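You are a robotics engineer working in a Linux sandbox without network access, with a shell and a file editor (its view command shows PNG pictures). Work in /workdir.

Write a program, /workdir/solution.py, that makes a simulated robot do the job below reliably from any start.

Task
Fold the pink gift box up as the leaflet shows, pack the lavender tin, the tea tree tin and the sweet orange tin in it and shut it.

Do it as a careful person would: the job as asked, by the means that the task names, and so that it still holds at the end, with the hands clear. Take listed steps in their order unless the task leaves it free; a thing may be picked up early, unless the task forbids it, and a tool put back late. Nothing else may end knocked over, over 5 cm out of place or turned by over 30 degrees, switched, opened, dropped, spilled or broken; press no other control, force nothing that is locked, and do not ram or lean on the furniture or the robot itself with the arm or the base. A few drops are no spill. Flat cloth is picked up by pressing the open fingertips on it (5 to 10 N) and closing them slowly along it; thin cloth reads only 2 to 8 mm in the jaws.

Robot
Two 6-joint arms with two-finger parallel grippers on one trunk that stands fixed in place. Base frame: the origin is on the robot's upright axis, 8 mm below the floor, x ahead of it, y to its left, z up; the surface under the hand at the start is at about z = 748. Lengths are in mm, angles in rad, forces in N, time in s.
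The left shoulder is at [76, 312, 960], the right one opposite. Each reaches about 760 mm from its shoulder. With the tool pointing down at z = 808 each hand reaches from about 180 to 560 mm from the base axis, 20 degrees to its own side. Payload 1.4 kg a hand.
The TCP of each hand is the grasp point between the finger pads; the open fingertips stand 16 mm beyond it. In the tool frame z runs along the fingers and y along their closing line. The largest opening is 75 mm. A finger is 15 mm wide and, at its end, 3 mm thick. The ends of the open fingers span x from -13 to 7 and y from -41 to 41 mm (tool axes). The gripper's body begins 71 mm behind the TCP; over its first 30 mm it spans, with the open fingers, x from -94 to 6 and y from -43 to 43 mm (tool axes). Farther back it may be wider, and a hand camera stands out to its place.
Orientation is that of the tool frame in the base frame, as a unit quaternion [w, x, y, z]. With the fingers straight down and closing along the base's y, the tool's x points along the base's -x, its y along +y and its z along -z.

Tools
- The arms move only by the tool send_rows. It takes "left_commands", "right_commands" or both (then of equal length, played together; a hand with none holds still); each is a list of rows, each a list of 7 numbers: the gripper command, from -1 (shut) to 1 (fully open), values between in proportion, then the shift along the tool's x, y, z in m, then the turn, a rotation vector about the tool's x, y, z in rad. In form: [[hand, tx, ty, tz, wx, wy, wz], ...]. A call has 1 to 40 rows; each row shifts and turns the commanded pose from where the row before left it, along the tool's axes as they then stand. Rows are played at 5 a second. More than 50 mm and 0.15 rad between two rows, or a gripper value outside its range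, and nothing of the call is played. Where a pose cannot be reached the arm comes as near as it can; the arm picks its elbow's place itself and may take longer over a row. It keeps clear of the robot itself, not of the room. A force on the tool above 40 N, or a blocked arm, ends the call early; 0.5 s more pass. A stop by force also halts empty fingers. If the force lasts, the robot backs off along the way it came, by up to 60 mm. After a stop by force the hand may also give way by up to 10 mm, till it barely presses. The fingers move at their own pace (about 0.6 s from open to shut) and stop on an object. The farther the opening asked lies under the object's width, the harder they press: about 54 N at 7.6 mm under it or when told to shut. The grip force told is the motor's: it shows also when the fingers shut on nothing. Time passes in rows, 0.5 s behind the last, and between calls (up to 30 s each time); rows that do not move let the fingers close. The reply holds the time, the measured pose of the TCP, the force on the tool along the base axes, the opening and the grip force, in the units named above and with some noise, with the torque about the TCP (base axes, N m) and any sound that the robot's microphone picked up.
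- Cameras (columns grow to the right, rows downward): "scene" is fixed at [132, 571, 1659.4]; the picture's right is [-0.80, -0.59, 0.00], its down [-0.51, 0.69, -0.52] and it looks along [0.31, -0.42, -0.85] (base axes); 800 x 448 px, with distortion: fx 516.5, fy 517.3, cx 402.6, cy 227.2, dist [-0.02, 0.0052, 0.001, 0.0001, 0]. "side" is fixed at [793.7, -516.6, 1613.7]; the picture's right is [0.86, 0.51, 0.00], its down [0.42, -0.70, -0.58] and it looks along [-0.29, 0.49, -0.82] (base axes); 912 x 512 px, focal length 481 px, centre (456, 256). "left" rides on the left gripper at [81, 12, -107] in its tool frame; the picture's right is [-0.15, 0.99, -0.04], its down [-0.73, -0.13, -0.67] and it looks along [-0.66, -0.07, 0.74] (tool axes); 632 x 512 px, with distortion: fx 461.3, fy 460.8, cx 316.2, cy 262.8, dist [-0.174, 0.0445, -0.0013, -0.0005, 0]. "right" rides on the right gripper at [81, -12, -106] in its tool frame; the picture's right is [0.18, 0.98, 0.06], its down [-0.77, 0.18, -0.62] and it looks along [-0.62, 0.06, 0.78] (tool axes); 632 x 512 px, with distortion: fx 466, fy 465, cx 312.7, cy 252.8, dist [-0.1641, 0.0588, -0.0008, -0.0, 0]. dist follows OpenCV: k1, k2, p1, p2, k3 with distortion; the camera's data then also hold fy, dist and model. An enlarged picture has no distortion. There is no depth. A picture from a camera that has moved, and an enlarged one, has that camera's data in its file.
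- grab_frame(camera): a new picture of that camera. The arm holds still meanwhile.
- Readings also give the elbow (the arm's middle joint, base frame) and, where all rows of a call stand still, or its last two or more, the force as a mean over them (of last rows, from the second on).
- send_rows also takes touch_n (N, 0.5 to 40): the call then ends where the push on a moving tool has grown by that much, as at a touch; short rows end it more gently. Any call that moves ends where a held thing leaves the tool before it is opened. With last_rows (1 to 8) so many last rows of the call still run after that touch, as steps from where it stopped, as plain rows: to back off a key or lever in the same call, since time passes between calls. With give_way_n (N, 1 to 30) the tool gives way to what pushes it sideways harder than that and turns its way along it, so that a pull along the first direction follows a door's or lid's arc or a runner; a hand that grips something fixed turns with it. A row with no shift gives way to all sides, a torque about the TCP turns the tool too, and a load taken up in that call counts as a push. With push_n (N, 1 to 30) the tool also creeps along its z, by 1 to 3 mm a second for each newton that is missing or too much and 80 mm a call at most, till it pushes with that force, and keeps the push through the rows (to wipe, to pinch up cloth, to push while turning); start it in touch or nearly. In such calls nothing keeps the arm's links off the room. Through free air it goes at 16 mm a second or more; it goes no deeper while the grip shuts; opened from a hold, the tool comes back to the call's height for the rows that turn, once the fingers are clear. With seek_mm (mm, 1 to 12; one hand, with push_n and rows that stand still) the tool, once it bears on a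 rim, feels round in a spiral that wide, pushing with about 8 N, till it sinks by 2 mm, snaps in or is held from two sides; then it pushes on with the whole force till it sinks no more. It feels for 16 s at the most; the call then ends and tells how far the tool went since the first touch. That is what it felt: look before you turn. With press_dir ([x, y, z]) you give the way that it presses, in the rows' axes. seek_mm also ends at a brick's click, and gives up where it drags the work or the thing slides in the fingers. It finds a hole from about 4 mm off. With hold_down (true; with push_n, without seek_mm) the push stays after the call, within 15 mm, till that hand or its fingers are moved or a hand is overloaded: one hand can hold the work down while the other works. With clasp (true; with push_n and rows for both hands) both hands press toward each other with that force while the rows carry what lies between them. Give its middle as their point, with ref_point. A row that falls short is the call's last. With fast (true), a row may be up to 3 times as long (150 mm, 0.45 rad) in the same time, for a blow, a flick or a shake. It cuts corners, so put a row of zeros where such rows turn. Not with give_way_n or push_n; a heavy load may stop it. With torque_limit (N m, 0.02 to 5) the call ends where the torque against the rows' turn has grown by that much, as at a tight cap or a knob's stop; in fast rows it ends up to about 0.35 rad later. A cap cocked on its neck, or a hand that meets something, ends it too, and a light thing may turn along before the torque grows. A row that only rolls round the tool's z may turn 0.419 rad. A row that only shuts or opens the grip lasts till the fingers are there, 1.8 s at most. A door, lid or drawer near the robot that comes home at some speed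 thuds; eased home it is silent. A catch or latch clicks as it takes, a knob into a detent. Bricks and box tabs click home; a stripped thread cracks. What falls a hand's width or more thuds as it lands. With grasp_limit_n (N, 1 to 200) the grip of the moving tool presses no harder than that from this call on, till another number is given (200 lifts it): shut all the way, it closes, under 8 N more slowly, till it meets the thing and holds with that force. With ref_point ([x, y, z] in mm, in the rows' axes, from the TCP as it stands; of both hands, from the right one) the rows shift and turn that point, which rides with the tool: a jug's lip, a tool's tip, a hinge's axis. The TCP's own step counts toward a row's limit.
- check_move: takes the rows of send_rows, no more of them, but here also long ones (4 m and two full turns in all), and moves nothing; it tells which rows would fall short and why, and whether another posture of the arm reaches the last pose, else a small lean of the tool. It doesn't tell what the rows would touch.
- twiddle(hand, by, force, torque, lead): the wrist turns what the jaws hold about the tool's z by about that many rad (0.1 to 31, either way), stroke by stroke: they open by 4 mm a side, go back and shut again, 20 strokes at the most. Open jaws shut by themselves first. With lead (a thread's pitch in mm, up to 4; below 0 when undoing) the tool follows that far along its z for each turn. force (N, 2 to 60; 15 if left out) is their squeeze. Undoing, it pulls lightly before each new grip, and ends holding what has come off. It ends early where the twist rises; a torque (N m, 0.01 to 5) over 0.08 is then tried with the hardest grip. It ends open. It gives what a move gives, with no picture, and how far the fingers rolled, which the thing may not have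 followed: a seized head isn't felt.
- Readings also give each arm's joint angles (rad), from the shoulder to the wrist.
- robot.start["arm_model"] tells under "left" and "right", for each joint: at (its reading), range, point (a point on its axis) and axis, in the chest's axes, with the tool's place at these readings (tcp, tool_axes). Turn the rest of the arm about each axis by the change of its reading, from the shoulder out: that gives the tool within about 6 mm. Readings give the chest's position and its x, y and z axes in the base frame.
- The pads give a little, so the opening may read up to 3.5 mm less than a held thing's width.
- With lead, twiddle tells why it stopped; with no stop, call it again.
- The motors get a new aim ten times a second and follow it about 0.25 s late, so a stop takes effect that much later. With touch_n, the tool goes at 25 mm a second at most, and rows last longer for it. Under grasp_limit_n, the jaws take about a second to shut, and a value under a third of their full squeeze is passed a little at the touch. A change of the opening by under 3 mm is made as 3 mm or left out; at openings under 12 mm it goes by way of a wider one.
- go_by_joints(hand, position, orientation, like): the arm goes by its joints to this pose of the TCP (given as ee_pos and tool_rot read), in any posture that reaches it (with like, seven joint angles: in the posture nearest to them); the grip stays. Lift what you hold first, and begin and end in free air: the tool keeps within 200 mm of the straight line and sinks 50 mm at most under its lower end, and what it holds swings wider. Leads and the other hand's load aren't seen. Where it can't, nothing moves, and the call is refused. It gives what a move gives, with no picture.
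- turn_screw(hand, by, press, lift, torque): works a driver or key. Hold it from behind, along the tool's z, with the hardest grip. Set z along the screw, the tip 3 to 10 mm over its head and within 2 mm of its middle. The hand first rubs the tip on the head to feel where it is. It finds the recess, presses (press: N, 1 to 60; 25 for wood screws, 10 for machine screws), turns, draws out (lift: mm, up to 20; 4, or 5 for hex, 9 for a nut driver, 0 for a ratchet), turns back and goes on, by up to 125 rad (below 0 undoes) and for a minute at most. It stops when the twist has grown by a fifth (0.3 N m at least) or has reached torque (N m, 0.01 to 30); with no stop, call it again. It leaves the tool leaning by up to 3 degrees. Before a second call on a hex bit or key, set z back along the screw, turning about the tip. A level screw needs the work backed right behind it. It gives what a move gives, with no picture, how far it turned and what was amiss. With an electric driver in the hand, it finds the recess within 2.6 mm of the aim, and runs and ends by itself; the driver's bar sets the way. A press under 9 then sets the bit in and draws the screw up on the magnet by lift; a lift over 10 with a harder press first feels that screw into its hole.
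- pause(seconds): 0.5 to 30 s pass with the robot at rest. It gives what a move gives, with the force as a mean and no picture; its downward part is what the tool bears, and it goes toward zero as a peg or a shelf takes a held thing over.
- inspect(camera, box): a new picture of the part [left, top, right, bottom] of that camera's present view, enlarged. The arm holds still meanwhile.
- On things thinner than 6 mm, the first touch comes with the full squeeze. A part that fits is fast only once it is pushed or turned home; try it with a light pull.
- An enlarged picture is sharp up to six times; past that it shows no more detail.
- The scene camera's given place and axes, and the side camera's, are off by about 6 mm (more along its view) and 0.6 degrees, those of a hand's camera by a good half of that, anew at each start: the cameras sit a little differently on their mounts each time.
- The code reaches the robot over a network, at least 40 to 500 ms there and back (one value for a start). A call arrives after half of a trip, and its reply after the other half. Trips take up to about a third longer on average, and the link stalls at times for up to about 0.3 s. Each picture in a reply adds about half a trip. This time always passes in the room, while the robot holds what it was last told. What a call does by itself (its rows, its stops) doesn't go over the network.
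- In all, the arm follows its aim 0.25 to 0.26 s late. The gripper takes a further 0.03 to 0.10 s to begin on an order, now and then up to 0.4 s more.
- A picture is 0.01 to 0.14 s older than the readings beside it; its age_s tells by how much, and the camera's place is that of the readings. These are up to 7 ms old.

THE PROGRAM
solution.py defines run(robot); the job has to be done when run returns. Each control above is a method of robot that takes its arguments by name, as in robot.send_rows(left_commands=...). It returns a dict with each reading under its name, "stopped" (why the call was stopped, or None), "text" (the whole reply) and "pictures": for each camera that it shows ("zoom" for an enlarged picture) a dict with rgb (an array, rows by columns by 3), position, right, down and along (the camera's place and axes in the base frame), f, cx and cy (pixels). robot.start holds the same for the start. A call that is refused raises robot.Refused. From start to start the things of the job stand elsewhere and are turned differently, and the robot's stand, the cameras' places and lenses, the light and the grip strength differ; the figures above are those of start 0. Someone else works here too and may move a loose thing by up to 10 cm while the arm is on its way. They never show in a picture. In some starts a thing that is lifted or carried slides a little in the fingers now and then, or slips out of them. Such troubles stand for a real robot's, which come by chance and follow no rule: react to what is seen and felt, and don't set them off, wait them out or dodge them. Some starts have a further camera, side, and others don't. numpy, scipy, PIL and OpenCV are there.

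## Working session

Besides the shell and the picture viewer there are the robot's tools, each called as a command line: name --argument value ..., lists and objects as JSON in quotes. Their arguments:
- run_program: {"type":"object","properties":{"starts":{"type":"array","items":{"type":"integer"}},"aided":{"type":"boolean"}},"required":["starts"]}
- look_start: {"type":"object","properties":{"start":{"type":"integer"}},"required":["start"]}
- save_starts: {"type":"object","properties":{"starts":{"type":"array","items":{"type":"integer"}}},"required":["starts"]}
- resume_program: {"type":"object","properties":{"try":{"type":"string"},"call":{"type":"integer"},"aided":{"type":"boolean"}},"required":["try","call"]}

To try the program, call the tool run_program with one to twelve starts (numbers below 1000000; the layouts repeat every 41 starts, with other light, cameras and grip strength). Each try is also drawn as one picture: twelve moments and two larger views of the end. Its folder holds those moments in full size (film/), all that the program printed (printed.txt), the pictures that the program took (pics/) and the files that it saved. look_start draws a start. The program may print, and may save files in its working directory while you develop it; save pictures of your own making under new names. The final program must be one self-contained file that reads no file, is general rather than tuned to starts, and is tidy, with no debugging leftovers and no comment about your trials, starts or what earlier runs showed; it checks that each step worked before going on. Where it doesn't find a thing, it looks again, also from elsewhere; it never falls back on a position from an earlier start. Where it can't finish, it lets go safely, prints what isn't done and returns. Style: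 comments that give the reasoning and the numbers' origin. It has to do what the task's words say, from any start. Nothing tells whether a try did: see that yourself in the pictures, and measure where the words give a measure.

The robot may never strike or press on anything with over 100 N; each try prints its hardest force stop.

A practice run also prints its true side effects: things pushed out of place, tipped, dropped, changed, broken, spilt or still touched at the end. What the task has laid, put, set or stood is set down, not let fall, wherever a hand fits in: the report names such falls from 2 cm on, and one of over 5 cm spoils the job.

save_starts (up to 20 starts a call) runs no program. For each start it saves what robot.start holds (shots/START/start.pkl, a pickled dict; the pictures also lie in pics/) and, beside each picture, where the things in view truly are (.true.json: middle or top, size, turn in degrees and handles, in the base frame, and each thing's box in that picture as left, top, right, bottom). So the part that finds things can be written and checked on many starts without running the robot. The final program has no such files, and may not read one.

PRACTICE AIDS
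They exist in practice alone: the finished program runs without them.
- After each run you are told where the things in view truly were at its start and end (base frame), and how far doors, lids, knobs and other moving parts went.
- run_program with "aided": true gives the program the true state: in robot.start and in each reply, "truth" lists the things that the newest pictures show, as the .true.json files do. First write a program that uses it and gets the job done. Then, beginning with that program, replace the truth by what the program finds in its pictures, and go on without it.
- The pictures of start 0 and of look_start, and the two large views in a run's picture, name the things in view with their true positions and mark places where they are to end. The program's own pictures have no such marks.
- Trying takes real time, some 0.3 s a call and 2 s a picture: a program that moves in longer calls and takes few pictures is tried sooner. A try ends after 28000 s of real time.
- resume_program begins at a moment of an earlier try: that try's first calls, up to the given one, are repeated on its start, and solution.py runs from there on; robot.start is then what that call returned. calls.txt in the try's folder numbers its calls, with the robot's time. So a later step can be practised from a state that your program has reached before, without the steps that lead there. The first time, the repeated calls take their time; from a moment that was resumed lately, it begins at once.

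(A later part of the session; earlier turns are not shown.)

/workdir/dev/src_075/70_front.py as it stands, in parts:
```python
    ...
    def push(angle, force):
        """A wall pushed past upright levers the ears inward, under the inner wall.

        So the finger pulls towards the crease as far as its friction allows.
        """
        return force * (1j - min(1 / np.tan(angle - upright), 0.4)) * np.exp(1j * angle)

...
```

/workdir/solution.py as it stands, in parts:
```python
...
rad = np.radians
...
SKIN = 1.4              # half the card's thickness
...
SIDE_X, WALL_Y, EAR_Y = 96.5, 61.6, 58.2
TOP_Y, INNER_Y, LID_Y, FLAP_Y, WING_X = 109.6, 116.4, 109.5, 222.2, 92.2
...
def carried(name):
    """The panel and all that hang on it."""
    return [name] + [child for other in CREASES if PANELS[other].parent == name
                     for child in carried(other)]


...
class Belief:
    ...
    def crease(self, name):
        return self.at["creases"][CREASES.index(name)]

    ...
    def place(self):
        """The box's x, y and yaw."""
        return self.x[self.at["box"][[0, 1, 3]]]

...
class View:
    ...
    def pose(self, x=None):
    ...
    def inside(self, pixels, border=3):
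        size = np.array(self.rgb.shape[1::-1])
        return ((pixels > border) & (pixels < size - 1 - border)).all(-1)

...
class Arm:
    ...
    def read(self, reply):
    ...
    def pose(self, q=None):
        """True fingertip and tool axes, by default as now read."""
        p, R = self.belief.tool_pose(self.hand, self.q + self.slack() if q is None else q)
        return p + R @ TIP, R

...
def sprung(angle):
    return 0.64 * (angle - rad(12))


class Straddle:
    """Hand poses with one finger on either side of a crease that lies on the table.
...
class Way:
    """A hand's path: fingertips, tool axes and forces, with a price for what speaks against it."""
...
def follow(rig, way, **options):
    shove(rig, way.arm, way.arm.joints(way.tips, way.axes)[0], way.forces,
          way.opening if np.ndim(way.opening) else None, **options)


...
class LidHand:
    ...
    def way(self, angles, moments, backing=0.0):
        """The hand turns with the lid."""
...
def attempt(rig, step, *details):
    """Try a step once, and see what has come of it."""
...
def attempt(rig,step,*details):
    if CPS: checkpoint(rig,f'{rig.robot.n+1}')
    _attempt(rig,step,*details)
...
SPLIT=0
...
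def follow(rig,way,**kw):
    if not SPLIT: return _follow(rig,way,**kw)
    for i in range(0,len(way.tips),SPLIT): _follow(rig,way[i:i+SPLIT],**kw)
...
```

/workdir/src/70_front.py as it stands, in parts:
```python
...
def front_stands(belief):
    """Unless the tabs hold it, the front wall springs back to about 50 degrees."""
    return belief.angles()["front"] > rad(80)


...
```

```bash
cd /workdir && cat dev/devtools.py dev/e31.py dev/mk.sh dev/sum.sh dev/det.sh; sed -n '/^def roll_way/,/^def caught/p' runs/080_start2/solution.py; echo ------; sed -n '/^def roll_way/,/^def caught/p' runs/078_start2/solution.py
```

```text
# ---- dev only ----
import pickle, time, traceback, sys
from PIL import Image
np.set_printoptions(precision=1,suppress=True,linewidth=220)
_out=open('log.txt','w'); _det=open('detail.txt','w')
def D(*a): print(*a,file=_det,flush=True)
def P(*a): print(*a,file=_out,flush=True); D(*a)
TRUTH={}; VIEWS=[]; MOVES=[]; QUIET={'swing_to','rise','park'}
SHORT={'right side':'side+','left side':'side-','right front ear':'front ear+','left front ear':'front ear-','right back ear':'back ear+','left back ear':'back ear-','front wall':'front','wall top':'top','inner wall':'inner','back wall':'back','lid':'lid','lid flap':'flap','right lid wing':'wing+','left lid wing':'wing-'}
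class Spy:
    def __init__(s,robot):
        s._r=robot; s.start=robot.start; s.Refused=robot.Refused; s.n=0; s.t=0; s.fresh=set(); s.note(robot.start)
    def note(s,r):
        if 'truth' in r: s.fresh=set()
        for t in r.get('truth',[]):
            k=SHORT.get(t['name'][14:],t['name']); TRUTH[k]=t; s.fresh.add(k)
        s.t=r.get('time_s',s.t); s.last=r
    def __getattr__(s,k):
        def f(**kw):
            s.n+=1
            try: r=getattr(s._r,k)(**kw)
            except s.Refused as e: P('   REFUSED',s.n,k,str(e)[:200]); raise
            s.note(r)
            if k in('send_rows','go_by_joints','pause'):
                ex=[l for l in r['text'].split('\n') if not l.startswith(('left_','right_','chest','time','right joints','left joints','stops so far'))]
                if ex: P('   !!',s.n,' | '.join(ex)[:160])
            return r
        return f
def true_box(fresh=None):
    b=TRUTH['pink gift box']; c=np.array(b['centre'],float); yaw=rad(b['yaw'])
    ks=[k for k in CREASES if k in TRUTH and (fresh is None or k in fresh) and k in('side+','side-','front','back','lid','flap','inner','top')]
    if len(ks)>2 and not b.get('tilt'):
        ps=panel_poses(tangles()); A=np.array([np.zeros(3)]+[ps[k][0]@PANELS[k].pivot+ps[k][1] for k in ks])@[1,1j,0]; B=np.array([c]+[TRUTH[k]['pivot'] for k in ks])@[1,1j,0]
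        y=np.angle(np.sum((B-B.mean())*np.conj(A-A.mean()))); yaw+=np.clip(wrap(y-yaw),-.009,.009); m=B.mean()-A.mean()*np.exp(1j*yaw); c[:2]+=np.clip([m.real-c[0],m.imag-c[1]],-.5,.5)
    return np.r_[c,yaw]
def tangles(): return {k:rad(TRUTH[k]['now']) for k in CREASES if k in TRUTH}
def short(k): return k.replace('front ear','fe').replace('back ear','be').replace('side','s').replace('wing','w')
_last={}
def tstate(rig,full=False):
    if 'pink gift box' not in TRUTH: return ''
    b=TRUTH['pink gift box']
    now={'box':f"{[int(v) for v in b['centre']]},{b['yaw']%360:.0f},t{b.get('tilt')}",**{short(k):f"{TRUTH[k]['now']+0:.0f}".replace('-0','0') for k in CREASES if k in TRUTH}}
    out=' '.join(f'{k}={v}' for k,v in now.items() if (v!='0' if full else _last.get(k,'0')!=v)); _last.update(now); return out
def inbox(rig,p):
    o,R=rig.belief.box_pose(); return (p-o)@R
def S(rig,name): D(f'{rig.robot.n} {rig.robot.t:.0f}s ==',name,tstate(rig,True))
def fmt(v): return ','.join(f'{a:.0f}' if abs(a)>9.9 else f'{a:.1f}' for a in v)
_play=Rig.play; PEAK={}
def play(rig,moves,*args,**kw):
    f=sys._getframe(1)
    while f.f_code.co_name in('move','shove','travel'): f=f.f_back
    try: _play(rig,moves,*args,**kw)
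    finally:
        MOVES.extend((rig.robot.n,f.f_code.co_name,a.hand,a.goal,a.q,a.heading,a.force,a.command) for a in moves)
        a=list(moves)[0]; ts=tstate(rig); B=rig.belief.box_pose()[1]
        for k,v in tangles().items(): PEAK[k]=max(PEAK.get(k,-9),v)
        if ts or f.f_code.co_name not in QUIET: D(rig.robot.n,f.f_code.co_name.replace('experiment',''),a.hand[0],fmt(inbox(rig,a.pose()[0])),'err',fmt((a.pose()[0]-a.pose(a.goal)[0])@B),'F',fmt(a.force@B),f'|{np.linalg.norm(a.felt):.0f}|',*(['open',a.opening,a.squeeze] if 1<a.opening<74 else []),ts)
Rig.play=play
_view=Rig.view; KEEP=True
def view(rig,camera,box=None):
    v=_view(rig,camera,box); d=dict(vars(v)); d.pop('belief'); d.pop('smooth'); d.pop('pink')
    if KEEP: VIEWS.append(dict(view=d,n=rig.robot.n,who=sys._getframe(1).f_code.co_name,x=rig.belief.x.copy(),P=rig.belief.P.copy(),truth=dict(TRUTH),fresh=set(rig.robot.fresh),q={h:a.q for h,a in rig.arms.items()},opening={h:a.opening for h,a in rig.arms.items()},tbox=true_box(rig.robot.fresh) if 'pink gift box' in TRUTH else None))
    return v
Rig.view=view
_seen={}
def compare(rig,full=False):
    b=rig.belief; pl=b.place(); A={k:np.degrees(v) for k,v in b.angles().items()}
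    out=f'at {pl[0]:.0f},{pl[1]:.0f},{np.degrees(pl[2])%360:.0f}'; T=None
    if 'pink gift box' in TRUTH:
        tb=true_box(rig.robot.fresh); e=b.x[b.at['box']]-tb; e[3]=np.degrees(wrap(e[3])); out+=' e('+','.join(f'{v:.0f}' for v in e).replace('-0','0')+')'; T={k:np.degrees(v) for k,v in tangles().items()}
    for k in CREASES:
        t=T.get(k,0) if T else A[k]; old=_seen.get(k,(0,0))
        if full and abs(t)>1 or abs(old[0]-A[k])>2.5 or abs(old[1]-t)>2.5:
            out+=f' {short(k)}={A[k]:.0f}'+(f'/{t:.0f}' if abs(t-A[k])>1.5 else '')+(f'^{np.degrees(PEAK[k]):.0f}' if k in PEAK and np.degrees(PEAK[k])>max(t,old[1])+8 else ''); _seen[k]=A[k],t
    PEAK.clear(); return out
_observe=observe
def observe(rig):
    n=rig.robot.n
    try: _observe(rig)
    finally: P(f'  {rig.robot.n} {rig.robot.t:.0f}s obs[{rig.robot.n-n}]',compare(rig))
_perform=perform
def perform(plan):
    loc=plan.gi_frame.f_locals; rig=loc['rig']; name=plan.__name__; args=[(fmt(np.r_[v[:2],np.degrees(v[2])]) if k=='goal' else f'{np.degrees(v):.0f}' if k=='angle' else short(str(v))) for k,v in loc.items() if k!='rig']
    def spy():
        sc=next(plan); loc=plan.gi_frame.f_locals; P(rig.robot.n,name.upper(),*args,f'score {sc:.0f}'); yield sc
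        next(plan,None)
    _perform(spy())
_glance=glance
def glance(rig,arm):
    p=inbox(rig,arm.pose()[0]); _glance(rig,arm); D(rig.robot.n,'glance',arm.hand[0],fmt(inbox(rig,arm.pose()[0])-p))
def checkpoint(rig,name):
    r=rig.robot; rig.take(r.pause(seconds=.5)); b=rig.belief
    state=dict(belief={k:v for k,v in vars(b).items() if k not in('chains','clutter')},clutter=b.clutter and {k:v for k,v in vars(b.clutter).items() if k!='belief'},arms={h:{k:v for k,v in vars(a).items() if k not in('belief','chain')} for h,a in rig.arms.items()},start=START,truth=TRUTH,n=r.n,rig={k:v for k,v in vars(rig).items() if k not in('robot','belief','arms','left','right')})
    pickle.dump(state,open(f'cp_{name}.pkl','wb')); D('CHECKPOINT',name,r.n); open('cps.txt','a').write(f'{name} {r.n}\n')
def restore(rig,st):
    vars(rig.belief).update(st['belief']); vars(rig).update(st['rig'])
    if not hasattr(rig,'clicked'): rig.clicked=False
    if st.get('clutter'):
        c=rig.belief.clutter=Clutter.__new__(Clutter); vars(c).update(st['clutter']); c.belief=rig.belief
    for h,a in rig.arms.items(): vars(a).update(st['arms'][h])
_attempt=attempt; CPS=True
def attempt(rig,step,*details):
    if CPS: checkpoint(rig,f'{rig.robot.n+1}')
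    _attempt(rig,step,*details)
def snap(rig,name,cam='side',at=(0,0,20),w=170):
    v=View(rig.belief,cam,PICS[cam]); o,R=rig.belief.box_pose(); c=o+R@np.array(at,float); u=v.pixels(c); w=w*v.focal[0]/np.linalg.norm(c-v.position)
    r=rig.robot.inspect(camera=cam,box=[int(u[0]-w),int(u[1]-w*.56),int(u[0]+w),int(u[1]+w*.56)])
    Image.fromarray(r['pictures']['zoom']['rgb']).save(f's{rig.robot.n:04d}_{name}.png')
def tinerr(rig):
    return ' '.join(f"{k[:3]} {fmt(v)}"+(f" e({fmt(v-np.array(TRUTH[k].get('top',TRUTH[k].get('centre'))))})" if k in TRUTH else '') for k,v in rig.belief.tins.items())
RESUME=None; FIRST=0; LAST=99
def experiment(rig):
    for name,stage in STAGES[FIRST:LAST]:
        t=time.time(); stage(rig); P(f'## {rig.robot.n} {rig.robot.t:.0f}s {stage.__name__} done ({time.time()-t:.0f}s real)',*([compare(rig),tinerr(rig)] if stage in(survey,pack_tins) else []))
    for arm in rig.arms.values(): park(rig,arm)
def run(robot):
    global PICS,START
    spy=Spy(robot)
    if RESUME:
        st=pickle.load(open(RESUME,'rb')); spy.start=st['start']; TRUTH.update({**st['truth'],**TRUTH}); spy.n=st['n']
    START=spy.start; PICS=START['pictures']; rig=Rig(spy)
    if RESUME: restore(rig,st); compare(rig)
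    try: experiment(rig)
    except Exception as e:
        P('EXC',repr(e)[:300],[f'{f.name}:{f.lineno}' for f in traceback.extract_tb(e.__traceback__)][2:]); D(traceback.format_exc())
    P('END',rig.robot.n,compare(rig,True)); pickle.dump((START,VIEWS),open('views.pkl','wb')); pickle.dump(MOVES,open('moves.pkl','wb'))
SPLIT=0
_follow=follow
def follow(rig,way,**kw):
    if not SPLIT: return _follow(rig,way,**kw)
    for i in range(0,len(way.tips),SPLIT): _follow(rig,way[i:i+SPLIT],**kw)
RESUME='/workdir/runs/078_start2/cp_550.pkl'; SPLIT=3
def experiment(rig):
    fold_front(rig)
#!/bin/bash
# dev/mk.sh EXPERIMENT : builds solution.py = src + devtools + experiment
cd /workdir; cat src/*.py dev/devtools.py dev/$1.py > solution.py; python3 -m py_compile solution.py
#!/bin/bash
# dev/sum.sh RUNDIR [from-call] [to-call]: compact log
awk -v a=${2:-0} -v b=${3:-99999} '/^[0-9]/{on=($1>=a && $1<=b)} on' /workdir/runs/$1/log.txt | grep -v "^##\|^END" | sed 's/ obs\[/[/; s/\] at /] /; s/ score / #/; s/ (the readings are.*//; s/; the commanded pose.*//; s/stopped in row/row/; s/.attempt., .perform., .perform., .spy.,//' | awk '/^[0-9]/{printf "\n%s", $0; next} {sub(/^ *[0-9]+ [0-9]+s/,""); sub(/ e\([^)]*\)/,""); gsub(/  +/," "); printf " %s", substr($0,1,150)}'; echo
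#!/bin/bash
# dev/det.sh RUNDIR from to [exclude-regex]
awk -v a=$2 -v b=$3 '$1+0>0{on=($1+0>=a && $1+0<=b)} on' /workdir/runs/$1/detail.txt | grep -Ev "${4:-CHECK}" | sed 's/F 0.0,0.0,0.0 //; s/F 0.0,0.0,/Fz /' | cut -c1-170
def roll_way(arm, along, roll, pitch):
    """The way of a hand that pushes the front up, over the ears and down inside."""
    hand, lean, angles = Straddle(arm, "front", along, roll, pitch), rad(-25), arm.belief.angles()
    wall, top, inner = TOP_Y - WALL_Y, INNER_Y - TOP_Y, Straddle(arm, "inner", along, roll).depth
    edge = np.exp(1j * np.cumsum([angles[name] for name in ("front", "top", "inner")])) @ [wall, top, inner]
    upright, narrow, steps = rad(90), 12.0, []

    def add(place, lean, opening, push):
        """The inner finger's tip is at the place."""
        steps.append((hand.pose(place, lean, opening / 2), hand.force(-push.real, -push.imag), opening))

    def under(edge, reach=15):
        """Where the fingertip is when the edge lies on the finger's back."""
        reach = min(reach, edge.imag - 4)
        return edge + (3.1 + 0.175 * min(reach, 30 - reach) - 1j * reach) * np.exp(1j * lean)

    def on_inner(angle, front=upright):
        """A place on the inner wall's outer face, when that points this way."""
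        lever = np.interp(angle, rad([210, 260]), [17, inner - 14])
        strip = front + np.interp(angle - front, rad([30, 60, 135]), rad([5, 18, 90]))
        return wall * np.exp(1j * front) + top * np.exp(1j * strip) + (lever - 1j * SKIN) * np.exp(1j * angle)

    # The lowest crease has the longest lever, so the whole front rises until it meets the sides.
    for aside, force in ((10, 0), (3, 0), (0, -3), (0, -6)):
        add(under(edge) + aside, lean, 0, force + 0j)
    for angle in np.linspace(np.angle(edge), rad(100), 17)[1:]:
        out = np.exp(1j * angle)
        add(under(np.interp(angle, [min(np.angle(edge), 0.9), 1], [abs(edge), min(abs(edge), inner + 49)]) * out,
                  np.interp(angle, [1, 1.6], [15, 28])),
            lean, narrow, (2.5j - np.clip(3 / np.tan(angle + 0.2), 1, 6)) * out)
    for angle, force in zip(rad(np.r_[135:155:5, 155, 155, 155:180:4, [180] * 10]), [5, 7, 9, 11, 14, 17] + [19] * 15 + [14, 9]):
        add(on_inner(angle), max(lean, angle - np.pi), narrow, force * 1j * np.exp(1j * angle))
    # Then the outer finger comes down behind the wall, and the two close on it.
    for angle in rad(np.r_[180, 180, 180:205:7.5, 205:270:10]):
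        place = on_inner(angle)
        behind = np.interp(angle, rad([170, 210, 240]), [14, 4, SKIN]) + 30j - place
        back = np.clip(np.angle(behind), rad(-10), 0)
        add(place, back, behind.real / np.cos(back), -9j * np.cos(angle - 3.5))
    poses, forces, openings = zip(*steps)
    return Way(arm, poses, forces, 15 * abs(pitch) + 0.03 * abs(along), np.array(openings))


def roll_front(rig):
    belief = rig.belief
    choices = list(itertools.product(rig.arms.values(), (-55, -20, 20, 55), (1, -1), rad([-30, -15, 0, 15, 30])))
    ways = [roll_way(*choice) for choice in choices]
    card = np.r_[belief.card(), belief.card(["inner"], dict(front=np.pi / 2, top=np.pi / 2, inner=0))]
    spots = grid((-55, -28, 0, 28, 55), (8, 22))
    score, number, spot, axes = plan_pair(rig, ways, spots, 0.02 * np.abs(spots[:, 0]), card)
    yield score
    arm = ways[number].arm
    park(rig, arm)
    hold(rig, rig.other(arm), spot, axes, HOLD)
    come_over(rig, arm, ways[number].tips[0], ways[number].axes[0], ways[number].opening[0])
    glance(rig, arm)
    way = roll_way(*choices[number])
    sink(rig, arm, way.tips[0], way.axes[0])
    belief.doubt(["front", "inner"], 30)
    belief.doubt(["front ear+", "front ear-"], 8)
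    follow(rig, way, grasp_limit_n=200)
    # Pinched flat, the wall has its tabs over their slots; the pads' friction drags them in.
    rig.clicked = False
    rig.move(arm, [arm.goal] * 3, -4 * Z, 0.0, grasp_limit_n=20)
    tip, axes = arm.pose()
    for force, depth in ((12, 0), (18, 1), (22, 3), (25, 6), (27, 9), (27, 12)):
        if not rig.clicked:
            rig.move(arm, arm.line([(tip - depth * Z, axes)] * 2), -force * Z)
    arm.goal = arm.q + arm.slack()
    rig.move(arm, [arm.goal] * 3, np.outer([0.6, 0.25, 0], arm.force))
    # Should the tabs not have caught, the front needs the whole opening to spring out in.
    (tip, axes), openings = arm.pose(arm.goal), np.linspace(15, FULL_OPENING, 6)
    rig.move(arm, arm.joints(tip - np.outer(openings / 5, belief.box_pose()[1] @ Y), axes)[0], None, openings)
    for name, angle, spread in zip(carried("front"), rad([80, 65, 90]), (20, 0, 25)):
        belief.expect(name, angle, spread)
    if rig.clicked:
        lock_front(belief, 80)
    park(rig, arm)
    let_go(rig, rig.other(arm))


def lock_front(belief, top):
    """With the tabs in their slots, the front and all that it holds can stand in one way only."""
    for name in carried("front") + ["front ear+", "front ear-", "side+", "side-"]:
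        belief.expect(name, rad({"top": top, "inner": 180 - top}.get(name, 90)), int(name == "front"))


def press_front(rig):
    """Push the tabs deeper with the shut fingers, set across the wall's top so that they cannot slip off."""
    belief = rig.belief
    spots = grid((-50, -25, 0, 25, 50), [5.5 - WALL_Y]) + (TOP_Y - WALL_Y + 1.5) * Z
    turns = [belief.box_pose()[1] @ about(1, lean) @ frame(-Z, about(2, twist) @ Y)
             for lean in rad([-15, 0, 15]) for twist in rad([-25, 0, 25, 155, 180, 205])]
    choices = list(itertools.product(rig.arms.values(), spots, turns))
< truncated lines 239-1573 >
...0], holder.force))
    tip, outward = holder.pose(holder.goal)[0], -belief.box_pose()[1] @ Y
    rig.travel(holder, holder.line([(tip + 6 * Z + 5 * outward, axes), (tip + 12 * Z + 35 * outward, axes)]))
    hand = LidHand(arm)
    for share in (0.6, 0.9):
        follow_both(rig, hand.way(hand.angle() + np.linspace(0, share * (rad(59) - hand.angle()), 3), 0.7 * LID_MOMENT))
        P(np.degrees(hand.angle()), hand.lever(), hand.span())  # DEV
    rig.move(arm, [arm.goal], None, hand.span())
    lid = hand.angle()
    rig.travel(holder, holder.line([(tuck_way(holder, spot[0], axes, [(lid, flap - 0.25, 0)]).tips[0], axes)]))
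    stages = ([(lid, angle, np.interp(angle, [flap - 0.05, flap + 0.05, rad(104)], [0, 3, 6.5]))
               for angle in np.linspace(flap - 0.1, rad(108), 10)]
              + [(angle, rad(108), 6.5) for angle in np.linspace(lid, rad(73), 7)]
              + [(rad(74), rad(100), 3), (rad(75), rad(92), 0), (rad(76), rad(60), 0)])
    lids, _, pushes = np.transpose(stages)
    follow_both(rig, tuck_way(holder, spot[0], axes, stages),
                hand.way(lids, np.interp(lids, rad([68, 73]), [0.8, 2]) * LID_MOMENT, pushes))
    for name in ("back", "lid", "flap", "back ear+", "back ear-"):
        belief.expect(name, np.pi / 2, 2 if "ear" in name else 20)
    # Nothing but the flap's friction stops the lid, so the push grows until it lies level.
    for share in np.arange(1.6, 4, 0.3):
        if hand.angle() < rad(87):
            follow_both(rig, hand.way(np.linspace(hand.angle(), rad(89), 4), share * LID_MOMENT))
    rig.wait(5)
    park(rig, holder)
    let_go(rig, arm)


def lid_shut(belief):
    return belief.angles()["back"] + belief.angles()["lid"] > rad(170)


# ---------------------------------------------------------------------------
# The job
# ---------------------------------------------------------------------------

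def withdraw(rig):
    """Let go of everything and take both hands up, the one that holds the box down last."""
    for arm in sorted(rig.arms.values(), key=lambda arm: arm.opening < 1):
        try:
            tip, axes = arm.pose()
            arm.goal, arm.bearing = arm.q + arm.slack(), 0.0
            rig.move(arm, [arm.goal] * 3, np.outer([0.6, 0.25, 0], arm.force))
            if arm.squeeze > 20 and abs(arm.opening - 2 * TIN_RADIUS) < 5:
                rig.move(arm, arm.line([(np.r_[tip[:2], rig.belief.table() + 5], axes)], 6))
                arm.goal = arm.q + arm.slack()
            if arm.opening > 1:
                rig.move(arm, [arm.goal] * 2, None, [arm.grip, min(arm.opening + 20, FULL_OPENING)])
            rise(rig, arm)
        except Failed:
            rig.anchor(arm)
            rig.move(arm, arm.swing(arm.goal - [0, 0.3, 0.15, 0, 0, 0]), np.zeros(3), FULL_OPENING)
    rig.belief.nudged(15.0)


def attempt(rig, step, *details):
    """Try a step once, and see what has come of it."""
    try:
        make_room(rig, lambda: step(rig, *details))
        perform(step(rig, *details))
    except Failed as trouble:
        print("trouble:", trouble)
        P("TROUBLE", trouble, traceback.format_exc().count("\n"), [f.name for f in traceback.extract_tb(trouble.__traceback__)])  # DEV
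        withdraw(rig)
    for arm in rig.arms.values():
        if arm.adrift:
            rig.anchor(arm)
    rig.belief.nudged(3.0)
    rig.belief.doubt([name for name, spread in rig.belief.spreads().items() if 0 < spread < rad(3)], 1.5)
    observe(rig)


def achieve(rig, done, step, *details, tries=4):
    for _ in range(tries):
        if done():
            return
        attempt(rig, step, *details)
    if not done():
        raise Failed(f"{tries} tries did not do it")


def stands(rig, name, degrees):
    return lambda: rig.belief.angles()[name] > rad(degrees)


def fold_up(rig, name, fold, least):
    """Fold a panel over to `fold` degrees, or farther if it then springs back to under `least`."""
    for tried in range(6):
        before = rig.belief.angles()[name]
        if before > rad(least - 3 * max(tried - 3, 0)):
            return
        attempt(rig, raise_panel, name, rad(min(fold, 175)))
        if before > rad(20):
            fold += np.clip((least + 4 - np.degrees(rig.belief.angles()[name])) / 0.64, 0, 10)
    if not stands(rig, name, least - 10)():
        raise Failed(f"the {name} does not stay up")


def fold_sides(rig):
    for name in sorted(("side+", "side-"), key=lambda name: -next(raise_panel(rig, name, 0))):
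        fold_up(rig, name, 163, 86)


def fold_ears(rig):
    for name in ("front ear+", "front ear-", "back ear+", "back ear-"):
        achieve(rig, stands(rig, name, 76), fold_ear, name)


def fold_front(rig):
    achieve(rig, lambda: inner_height(rig.belief) > 11, raise_panel, "inner", rad(50))
    for _ in range(3):
        achieve(rig, lambda: front_stands(rig.belief), roll_front)
        lock_front(rig.belief, 78)
        attempt(rig, press_front)
        if rig.clicked and front_stands(rig.belief):
            return
    raise Failed("the front's tabs do not click home")


def fold_lid(rig):
    fold_up(rig, "wing+", 156, 84)
    fold_up(rig, "wing-", 156, 84)
    fold_up(rig, "flap", 121, 58)


def fold_back(rig):
    achieve(rig, stands(rig, "back", 9), lift_back)
    achieve(rig, stands(rig, "back", 33), raise_back)


def pack_tins(rig):
    def done(name):
        locate_tin(rig, name)
        return packed(rig.belief, name)

    for name in TIN_RINGS:
        achieve(rig, lambda: done(name), pack_tin, name, tries=8)


def shut_box(rig):
    achieve(rig, lambda: lid_shut(rig.belief), close_lid)


STAGES = [("finding the things", survey), ("folding the sides up", fold_sides), ("folding the ears in", fold_ears),
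          ("rolling the front wall in", fold_front), ("folding the lid's wings and flap", fold_lid),
          ("raising the back wall", fold_back), ("packing the tins", pack_tins), ("shutting the lid", shut_box)]


def run(robot):
    rig = Rig(robot)
    for number, (_, stage) in enumerate(STAGES):
        try:
            stage(rig)
        except (Failed, robot.Refused) as trouble:
            print(f"Not done: {', '.join(name for name, _ in STAGES[number:])} ({trouble}).")
            withdraw(rig)
            break
    for arm in rig.arms.values():
        park(rig, arm)


# ---- dev only ----
import pickle, time, traceback, sys
from PIL import Image
np.set_printoptions(precision=1,suppress=True,linewidth=220)
_out=open('log.txt','w'); _det=open('detail.txt','w')
def D(*a): print(*a,file=_det,flush=True)
def P(*a): print(*a,file=_out,flush=True); D(*a)
TRUTH={}; VIEWS=[]; MOVES=[]; QUIET={'swing_to','rise','park'}
SHORT={'right side':'side+','left side':'side-','right front ear':'front ear+','left front ear':'front ear-','right back ear':'back ear+','left back ear':'back ear-','front wall':'front','wall top':'top','inner wall':'inner','back wall':'back','lid':'lid','lid flap':'flap','right lid wing':'wing+','left lid wing':'wing-'}
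class Spy:
    def __init__(s,robot):
        s._r=robot; s.start=robot.start; s.Refused=robot.Refused; s.n=0; s.t=0; s.fresh=set(); s.note(robot.start)
    def note(s,r):
        if 'truth' in r: s.fresh=set()
        for t in r.get('truth',[]):
            k=SHORT.get(t['name'][14:],t['name']); TRUTH[k]=t; s.fresh.add(k)
        s.t=r.get('time_s',s.t); s.last=r
    def __getattr__(s,k):
        def f(**kw):
            s.n+=1
            try: r=getattr(s._r,k)(**kw)
            except s.Refused as e: P('   REFUSED',s.n,k,str(e)[:200]); raise
            s.note(r)
            if k in('send_rows','go_by_joints','pause'):
                ex=[l for l in r['text'].split('\n') if not l.startswith(('left_','right_','chest','time','right joints','left joints','stops so far'))]
                if ex: P('   !!',s.n,' | '.join(ex)[:160])
            return r
        return f
def true_box(fresh=None):
    b=TRUTH['pink gift box']; c=np.array(b['centre'],float); yaw=rad(b['yaw'])
    ks=[k for k in CREASES if k in TRUTH and (fresh is None or k in fresh) and k in('side+','side-','front','back','lid','flap','inner','top')]
    if len(ks)>2 and not b.get('tilt'):
        ps=panel_poses(tangles()); A=np.array([np.zeros(3)]+[ps[k][0]@PANELS[k].pivot+ps[k][1] for k in ks])@[1,1j,0]; B=np.array([c]+[TRUTH[k]['pivot'] for k in ks])@[1,1j,0]
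        y=np.angle(np.sum((B-B.mean())*np.conj(A-A.mean()))); yaw+=np.clip(wrap(y-yaw),-.009,.009); m=B.mean()-A.mean()*np.exp(1j*yaw); c[:2]+=np.clip([m.real-c[0],m.imag-c[1]],-.5,.5)
    return np.r_[c,yaw]
def tangles(): return {k:rad(TRUTH[k]['now']) for k in CREASES if k in TRUTH}
def short(k): return k.replace('front ear','fe').replace('back ear','be').replace('side','s').replace('wing','w')
_last={}
def tstate(rig,full=False):
    if 'pink gift box' not in TRUTH: return ''
    b=TRUTH['pink gift box']
    now={'box':f"{[int(v) for v in b['centre']]},{b['yaw']%360:.0f},t{b.get('tilt')}",**{short(k):f"{TRUTH[k]['now']+0:.0f}".replace('-0','0') for k in CREASES if k in TRUTH}}
    out=' '.join(f'{k}={v}' for k,v in now.items() if (v!='0' if full else _last.get(k,'0')!=v)); _last.update(now); return out
def inbox(rig,p):
    o,R=rig.belief.box_pose(); return (p-o)@R
def S(rig,name): D(f'{rig.robot.n} {rig.robot.t:.0f}s ==',name,tstate(rig,True))
def fmt(v): return ','.join(f'{a:.0f}' if abs(a)>9.9 else f'{a:.1f}' for a in v)
_play=Rig.play; PEAK={}
def play(rig,moves,*args,**kw):
    f=sys._getframe(1)
    while f.f_code.co_name in('move','shove','travel'): f=f.f_back
    try: _play(rig,moves,*args,**kw)
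    finally:
        MOVES.extend((rig.robot.n,f.f_code.co_name,a.hand,a.goal,a.q,a.heading,a.force,a.command) for a in moves)
        a=list(moves)[0]; ts=tstate(rig); B=rig.belief.box_pose()[1]
        for k,v in tangles().items(): PEAK[k]=max(PEAK.get(k,-9),v)
        if ts or f.f_code.co_name not in QUIET: D(rig.robot.n,f.f_code.co_name.replace('experiment',''),a.hand[0],fmt(inbox(rig,a.pose()[0])),'err',fmt((a.pose()[0]-a.pose(a.goal)[0])@B),'F',fmt(a.force@B),f'|{np.linalg.norm(a.felt):.0f}|',*(['open',a.opening,a.squeeze] if 1<a.opening<74 else []),ts)
Rig.play=play
_view=Rig.view; KEEP=True
def view(rig,camera,box=None):
    v=_view(rig,camera,box); d=dict(vars(v)); d.pop('belief'); d.pop('smooth'); d.pop('pink')
    if KEEP: VIEWS.append(dict(view=d,n=rig.robot.n,who=sys._getframe(1).f_code.co_name,x=rig.belief.x.copy(),P=rig.belief.P.copy(),truth=dict(TRUTH),fresh=set(rig.robot.fresh),q={h:a.q for h,a in rig.arms.items()},opening={h:a.opening for h,a in rig.arms.items()},tbox=true_box(rig.robot.fresh) if 'pink gift box' in TRUTH else None))
    return v
Rig.view=view
_seen={}
def compare(rig,full=False):
    b=rig.belief; pl=b.place(); A={k:np.degrees(v) for k,v in b.angles().items()}
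    out=f'at {pl[0]:.0f},{pl[1]:.0f},{np.degrees(pl[2])%360:.0f}'; T=None
    if 'pink gift box' in TRUTH:
        tb=true_box(rig.robot.fresh); e=b.x[b.at['box']]-tb; e[3]=np.degrees(wrap(e[3])); out+=' e('+','.join(f'{v:.0f}' for v in e).replace('-0','0')+')'; T={k:np.degrees(v) for k,v in tangles().items()}
    for k in CREASES:
        t=T.get(k,0) if T else A[k]; old=_seen.get(k,(0,0))
        if full and abs(t)>1 or abs(old[0]-A[k])>2.5 or abs(old[1]-t)>2.5:
            out+=f' {short(k)}={A[k]:.0f}'+(f'/{t:.0f}' if abs(t-A[k])>1.5 else '')+(f'^{np.degrees(PEAK[k]):.0f}' if k in PEAK and np.degrees(PEAK[k])>max(t,old[1])+8 else ''); _seen[k]=A[k],t
    PEAK.clear(); return out
_observe=observe
def observe(rig):
    n=rig.robot.n
    try: _observe(rig)
    finally: P(f'  {rig.robot.n} {rig.robot.t:.0f}s obs[{rig.robot.n-n}]',compare(rig))
_perform=perform
def perform(plan):
    loc=plan.gi_frame.f_locals; rig=loc['rig']; name=plan.__name__; args=[(fmt(np.r_[v[:2],np.degrees(v[2])]) if k=='goal' else f'{np.degrees(v):.0f}' if k=='angle' else short(str(v))) for k,v in loc.items() if k!='rig']
    def spy():
        sc=next(plan); loc=plan.gi_frame.f_locals; P(rig.robot.n,name.upper(),*args,f'score {sc:.0f}'); yield sc
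        next(plan,None)
    _perform(spy())
_glance=glance
def glance(rig,arm):
    p=inbox(rig,arm.pose()[0]); _glance(rig,arm); D(rig.robot.n,'glance',arm.hand[0],fmt(inbox(rig,arm.pose()[0])-p))
def checkpoint(rig,name):
    r=rig.robot; rig.take(r.pause(seconds=.5)); b=rig.belief
    state=dict(belief={k:v for k,v in vars(b).items() if k not in('chains','clutter')},clutter=b.clutter and {k:v for k,v in vars(b.clutter).items() if k!='belief'},arms={h:{k:v for k,v in vars(a).items() if k not in('belief','chain')} for h,a in rig.arms.items()},start=START,truth=TRUTH,n=r.n,rig={k:v for k,v in vars(rig).items() if k not in('robot','belief','arms','left','right')})
    pickle.dump(state,open(f'cp_{name}.pkl','wb')); D('CHECKPOINT',name,r.n); open('cps.txt','a').write(f'{name} {r.n}\n')
def restore(rig,st):
    vars(rig.belief).update(st['belief']); vars(rig).update(st['rig'])
    if not hasattr(rig,'clicked'): rig.clicked=False
    if st.get('clutter'):
        c=rig.belief.clutter=Clutter.__new__(Clutter); vars(c).update(st['clutter']); c.belief=rig.belief
    for h,a in rig.arms.items(): vars(a).update(st['arms'][h])
_attempt=attempt; CPS=True
def attempt(rig,step,*details):
    if CPS: checkpoint(rig,f'{rig.robot.n+1}')
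    _attempt(rig,step,*details)
def snap(rig,name,cam='side',at=(0,0,20),w=170):
    v=View(rig.belief,cam,PICS[cam]); o,R=rig.belief.box_pose(); c=o+R@np.array(at,float); u=v.pixels(c); w=w*v.focal[0]/np.linalg.norm(c-v.position)
    r=rig.robot.inspect(camera=cam,box=[int(u[0]-w),int(u[1]-w*.56),int(u[0]+w),int(u[1]+w*.56)])
    Image.fromarray(r['pictures']['zoom']['rgb']).save(f's{rig.robot.n:04d}_{name}.png')
def tinerr(rig):
    return ' '.join(f"{k[:3]} {fmt(v)}"+(f" e({fmt(v-np.array(TRUTH[k].get('top',TRUTH[k].get('centre'))))})" if k in TRUTH else '') for k,v in rig.belief.tins.items())
RESUME=None; FIRST=0; LAST=99
def experiment(rig):
    for name,stage in STAGES[FIRST:LAST]:
        t=time.time(); stage(rig); P(f'## {rig.robot.n} {rig.robot.t:.0f}s {stage.__name__} done ({time.time()-t:.0f}s real)',*([compare(rig),tinerr(rig)] if stage in(survey,pack_tins) else []))
    for arm in rig.arms.values(): park(rig,arm)
def run(robot):
    global PICS,START
    spy=Spy(robot)
    if RESUME:
        st=pickle.load(open(RESUME,'rb')); spy.start=st['start']; TRUTH.update({**st['truth'],**TRUTH}); spy.n=st['n']
    START=spy.start; PICS=START['pictures']; rig=Rig(spy)
    if RESUME: restore(rig,st); compare(rig)
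    try: experiment(rig)
    except Exception as e:
        P('EXC',repr(e)[:300],[f'{f.name}:{f.lineno}' for f in traceback.extract_tb(e.__traceback__)][2:]); D(traceback.format_exc())
    P('END',rig.robot.n,compare(rig,True)); pickle.dump((START,VIEWS),open('views.pkl','wb')); pickle.dump(MOVES,open('moves.pkl','wb'))
SPLIT=0
_follow=follow
def follow(rig,way,**kw):
    if not SPLIT: return _follow(rig,way,**kw)
    for i in range(0,len(way.tips),SPLIT): _follow(rig,way[i:i+SPLIT],**kw)
```

```bash
cd /workdir && ls runs/080_start2 && cut -c1-230 runs/080_start2/detail.txt | head -90
```

```text
calls.txt
cp_ready.pkl
cps.txt
detail.txt
film
film.png
log.txt
moves.pkl
pics
printed.txt
solution.py
views.pkl
550 CARRY 395,-210,162 score 24
552 swing_to r 100,19,112 err 1.9,-0.7,-1.7 F 0.0,0.0,0.0 |1| open 29.9 0.0 box=[387, -192, 747],180,t0 top=4 inner=26 s+=88 s-=86 fe+=87 fe-=82 be+=87 be-=85
553 glance r 0.0,-0.2,0.1
555 sink r 98,21,29 err 0.8,0.4,-0.9 F 0.0,0.0,0.0 |2| open 29.9 0.0 
557 shut r 99,20,28 err 1.2,-0.2,-1.9 F 0.0,0.0,0.0 |2| open 8.2 0.1 
559 shut r 99,20,28 err 0.9,0.1,-1.9 F 0.0,0.0,0.0 |2| open 2.4 18.4 box=[385, -192, 747],180,t0
561 carry r 94,6.0,31 err 0.4,-0.1,-1.5 F 0.0,0.0,0.0 |4| open 2.4 17.8 box=[392, -209, 748],162,t1
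563 carry r 97,21,31 err -0.4,0.4,-1.4 F 0.0,0.0,0.0 |2| open 29.6 0.1 box=[392, -209, 747],162,t0
  569 840s obs[4] at 395,-210,162 e(3,-1,-4,0)
CHECKPOINT ready 570
570 ROLL_FRONT score 8
575 glance r -0.9,0.3,0.1
577 sink r -5.1,21,16 err 0.8,0.3,-0.3 F 0.0,0.0,0.0 |3| 
579 land r -2.7,21,2.0 err 3.2,0.3,-1.8 F 0.0,0.0,-2.5 |2| 
581 land r -3.1,21,1.8 err 2.8,0.3,-2.0 F 0.0,0.0,-5.0 |5| 
583 hold r -2.8,20,1.3 err 0.2,-0.7,-0.7 F 0.0,0.0,-20 |24| 
586 glance l -1.5,0.5,0.3
588 sink l 27,-164,5.0 err 1.4,-0.6,0.3 F 0.0,0.0,0.0 |1| 
590 follow l 26,-160,2.8 err -0.3,-3.6,-2.0 F 0.0,0.0,0.0 |3| 
592 follow l 27,-157,4.1 err 1.2,-3.2,-0.7 F 0.0,6.0,0.0 |10| inner=28
594 follow l 25,-142,27 err -0.5,11,8.0 F -0.0,4.8,0.6 |4| open 11.9 0.1 box=[392, -210, 747],162,t0 front=6 top=12 inner=46
596 follow l 26,-134,37 err -0.3,8.7,2.9 F -0.0,3.7,0.4 |4| open 11.9 0.0 box=[391, -210, 747],162,t0 front=14
598 follow l 26,-129,45 err -0.1,1.6,-2.8 F 0.0,3.1,0.4 |5| open 11.9 0.0 front=20 inner=44
600 follow l 26,-123,52 err 0.2,-6.8,-7.0 F 0.0,2.7,0.4 |4| open 11.6 0.1 front=27 inner=43
602 follow l 26,-105,61 err 0.5,-7.4,-2.3 F -0.0,2.7,0.0 |6| open 11.6 0.0 front=40 top=15 inner=49
604 follow l 26,-76,71 err -0.1,2.7,6.0 F -0.0,2.6,-0.5 |8| open 11.9 0.1 front=66 top=14 inner=46 s-=84 fe-=86
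606 follow l 26,-51,71 err 0.1,7.3,6.9 F -0.0,2.5,-1.0 |6| open 11.9 0.0 front=87 top=12 inner=42 fe+=89 fe-=89
608 follow l 26,-43,66 err 0.1,-2.7,4.7 F -0.0,2.3,-1.4 |9| open 11.9 0.0 front=91 top=16 inner=48 fe+=90 fe-=91
610 follow l 26,-42,67 err 0.2,9.9,6.3 F -0.0,4.5,-5.4 |7| open 11.9 0.1 fe+=91
612 follow l 25,-42,68 err -1.1,7.8,9.4 F 0.0,5.5,-9.5 |14| open 11.9 0.0 top=19 inner=49 fe+=96 fe-=93
614 follow l 24,-37,60 err -2.0,11,3.4 F 0.0,7.2,-15 |18| open 11.9 0.0 top=54 inner=51 fe+=100 fe-=96
616 follow l 24,-37,59 err -1.6,10,3.3 F 0.0,6.8,-18 |18| open 11.9 0.1 top=56 s-=85
618 follow l 24,-37,58 err -1.6,10,3.9 F -0.0,4.3,-19 |19| open 11.9 0.0 top=60 fe+=99 fe-=95
620 follow l 45,-28,14 err 19,18,-38 F 0.0,1.7,-19 |9| open 11.6 0.0 front=89 top=98 inner=58 s+=90 s-=90 fe+=90 fe-=90
622 follow l 47,-28,9.6 err 21,18,-41 F -0.0,0.0,-19 |8| open 11.6 0.0 inner=60
624 follow l 47,-28,9.7 err 21,18,-41 F -0.0,0.0,-19 |8| open 11.6 0.1 
626 follow l 47,-28,9.7 err 21,18,-41 F -0.0,0.0,-19 |9| open 11.6 0.0 
628 follow l 47,-28,9.7 err 21,18,-41 F -0.0,0.0,-19 |8| open 11.6 0.0 top=97
630 follow l 48,-28,8.4 err 22,17,-42 F 0.0,0.0,-14 |5| open 11.6 0.2 inner=61
632 follow l 48,-26,25 err 22,29,-23 F 0.0,0.0,-8.4 |9| open 32.6 0.3 box=[393, -205, 747],159,t0 front=88 top=96 inner=56
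634 follow l 48,-27,25 err 22,29,-23 F 0.0,0.0,-8.4 |10| open 33.0 0.1 
636 follow l 47,-29,24 err 21,24,-18 F 0.0,0.0,-9.0 |7| open 29.2 0.0 
638 follow l 46,-29,24 err 20,23,-15 F 0.0,0.0,-9.0 |7| open 29.2 0.1 
640 follow l 46,-32,21 err 20,19,-7.4 F 0.0,0.0,-8.2 |9| open 25.8 0.1 front=89 top=97 inner=57
642 follow l 43,-32,8.5 err 17,21,-11 F 0.0,0.0,-6.4 |6| open 22.8 0.1 inner=62
644 follow l 43,-34,5.6 err 17,23,-6.7 F 0.0,0.0,-3.9 |5| open 12.6 0.1 
646 roll_front l 42,-40,5.2 err 16,17,-7.0 F 0.0,0.0,-4.0 |5| top=96 inner=60
648 roll_front l 42,-39,6.5 err -0.6,0.4,1.2 F 0.0,0.0,-12 |14| top=97
650 roll_front l 43,-40,6.4 err 0.9,-0.0,2.1 F 0.0,0.0,-18 |22| 
652 roll_front l 43,-40,6.7 err 1.2,-0.6,4.4 F 0.0,0.0,-22 |26| 
654 roll_front l 45,-42,1.8 err 2.4,-2.4,2.5 F 0.0,0.0,-25 |29| 
656 roll_front l 44,-42,2.0 err 2.2,-2.3,5.8 F 0.0,0.0,-27 |31| 
658 roll_front l 44,-42,2.1 err 2.0,-2.5,8.9 F 0.0,0.0,-27 |31| 
660 roll_front l 43,-41,3.1 err -1.2,1.4,0.9 F 0.0,0.0,0.0 |9| 
662 roll_front l 40,-11,22 err -3.6,46,20 F 0.0,0.0,0.0 |9| box=[394, -202, 747],156,t0 top=96 inner=58
664 rise l 46,-56,111 err 2.2,1.4,-2.5 F 0.0,0.0,0.0 |1| front=51 top=57 inner=34 fe+=87 fe-=88
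668 let_go r -1.7,19,2.0 err 3.0,-3.1,0.0 F 0.0,0.0,0.0 |2| 
END 670 at 393,-209,162 e(-1,-7,-5,6) front=80/51^91 top=65/57^98 inner=90/34^62 s+=88/90 s-=85/90 fe+=87^101 fe-=82/88^96 be+=87 be-=85
```

```bash
cd /workdir && cat dev/ed.py
python3 - <<'EOF'
import re
s=open('/workdir/src/70_front.py').read()
a=s.index('def roll_way'); b=s.index('def caught')
new='''BREAKING = np.arange(8.0, 25, 2)       # N, the pushes that are tried on the top strip's crease
COMBING = 20                            # rows that follow them


def roll_way(arm, along, roll, pitch):
    """The way of a hand that pushes the front up, over the ears and down inside."""
    hand, angles = Straddle(arm, "front", along, roll, pitch), arm.belief.angles()
    wall, top, inner = TOP_Y - WALL_Y, INNER_Y - TOP_Y, Straddle(arm, "inner", along, roll).depth
    front, strip, bend = (angles[name] for name in carried("front"))
    lean, upright, jaws, steps = rad(-27), rad(89), 26.0, []

    def add(place, lean, opening, push):
        """The inner finger's tip is at the place."""
        steps.append((hand.pose(place, lean, opening / 2), hand.force(-push.real, -push.imag), opening))

    def under(edge):
        """Where the fingertip is when the edge lies on the finger's back."""
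        reach = min(15, edge.imag - 4)
        return edge + (3.1 + 0.175 * reach - 1j * reach) * np.exp(1j * lean)

    def on_inner(lever, *folds):
        """A place on the inner wall's outer face, that far from its crease."""
        return np.exp(1j * np.cumsum(folds)) @ [wall, top, lever - 1j * SKIN]

    if front < rad(35):
        # The lowest crease has the longest lever, so the whole front rises until it meets the sides.
        edge = on_inner(inner + 1j * SKIN, front, strip, bend)
        for aside, force in ((10, 0), (3, 0), (0, -3), (0, -6)):
            add(under(edge) + aside, lean, 0, force + 0j)
        for angle in np.r_[np.linspace(np.angle(edge), rad(100), 17)[1:], [rad(100)] * 5]:
            out = np.exp(1j * angle)
            add(under(np.interp(angle, [min(np.angle(edge), 0.9), 1], [abs(edge), min(abs(edge), inner + 49)]) * out),
                lean, 0, (2.5j - np.clip(3 / np.tan(angle + 0.2), 1, 6)) * out)
        front = sprung(upright)
        for angle in np.linspace(upright - 0.2, front - 0.25, 6):
            add(on_inner(32, angle, strip, bend) + 3, lean, 0, 0j)
    if strip + bend < rad(55):
        # A fresh crease is stiffer than a folded one, so the top strip's gives only to a hard push close by.
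        for angle in np.r_[[front - 0.25] * 3, np.linspace(front - 0.15, upright, 11)]:
            load = np.interp(angle, [front, upright], [0, 1])
            folds = angle, strip + rad(3) * load, bend + rad(5) * load
            add(on_inner(14, *folds) + 3 * np.exp(1j * lean), lean, jaws * load, 4j * load * np.exp(1j * (sum(folds) - 0.1)))
        for down in np.r_[3.5, 5, 6.5, BREAKING]:
            load = min(down / 14, 1)
            add(on_inner(14, upright, strip + rad(15) * load, bend + rad(23) * load) + 3 * np.exp(1j * lean),
                lean, jaws, -3 - 0.3 * down - 1j * down)
    else:
        # It has been rolled over before and sprung back: the outer finger brings the wall upright.
        for aside, angle in [(10 + 6j, front)] + [(0, a) for a in np.linspace(front, upright, 10)] + [(0, upright)] * len(BREAKING):
            add((wall - 6 - 1j * SKIN) * np.exp(1j * angle) - 40 * np.exp(1j * lean) + aside, lean, 40, 0j if aside else -4 + 0j)
    # Eased, the wall lets the ears swing back. Then the jaws comb down over it, one finger on either side.
    for height in np.r_[[56] * 5, np.linspace(55, 28, COMBING - 9), [27] * 4]:
        back = lean * np.interp(height, [28, 46], [0, 1])
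        opening = jaws if height > 27 else steps[-1][2] - 2.5
        add(SKIN - opening * np.cos(back) + 1j * height, back, opening,
            np.interp(height, [27, 40, 50, 56], [-2.5 - 5j, -1 - 9j, -1 - 9j, -2 - 3j]))
    poses, forces, openings = zip(*steps)
    return Way(arm, poses, forces, 15 * abs(pitch) + 0.03 * abs(along), np.array(openings))


'''
s=s[:a]+new+s[b:]
s=s.replace('''    follow(rig, way, grasp_limit_n=200)
''','''    follow(rig, way[:-COMBING - len(BREAKING)], grasp_limit_n=200)
    for row in range(-COMBING - len(BREAKING), -COMBING):
        follow(rig, way[row:row + 1])
        if arm.pose()[0][2] < way.tips[-COMBING - 1, 2] - 6:
            break
    follow(rig, way[-COMBING:])
''')
open('/workdir/src/70_front.py','w').write(s)
EOF
cat > dev/e31.py <<'EOF'
RESUME='/workdir/runs/078_start2/cp_550.pkl'; SPLIT=3; KEEP=False
def experiment(rig):
    attempt(rig,roll_front)
    if front_stands(rig.belief): attempt(rig,press_front)
EOF
dev/mk.sh e31; for r in 078_start2 078_start4 078_start9; do grep -h "obs\[" runs/$r/log.txt | grep -o " s[+-]=[0-9/^]*" | tr -d '\n'; echo; done
```

```text
def sub(f,a,b):
    f='/workdir/'+f; s=open(f).read(); assert s.count(a)==1,(s.count(a),a); open(f,'w').write(s.replace(a,b,1))
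def between(f,a,b,new):
    f='/workdir/'+f; s=open(f).read(); i=s.index(a); j=s.index(b,i+1) if b else len(s); open(f,'w').write(s[:i]+new+s[j:])
 s+=29^59 s+=82^136 s+=90^146 s-=17/26^57 s-=80^118 s-=91^146 s+=87 s-=85 s+=90 s-=90
 s+=32^60 s+=85^141 s+=95^148 s-=27/25^56 s-=80^123 s+=91 s-=94^149 s+=86 s-=84 s+=88 s-=89 s+=91
 s-=30^57 s-=83^140 s-=94^146 s+=26/28^59 s+=83^139 s+=93^147 s+=86 s-=91 s-=86 s+=90 s-=90
```

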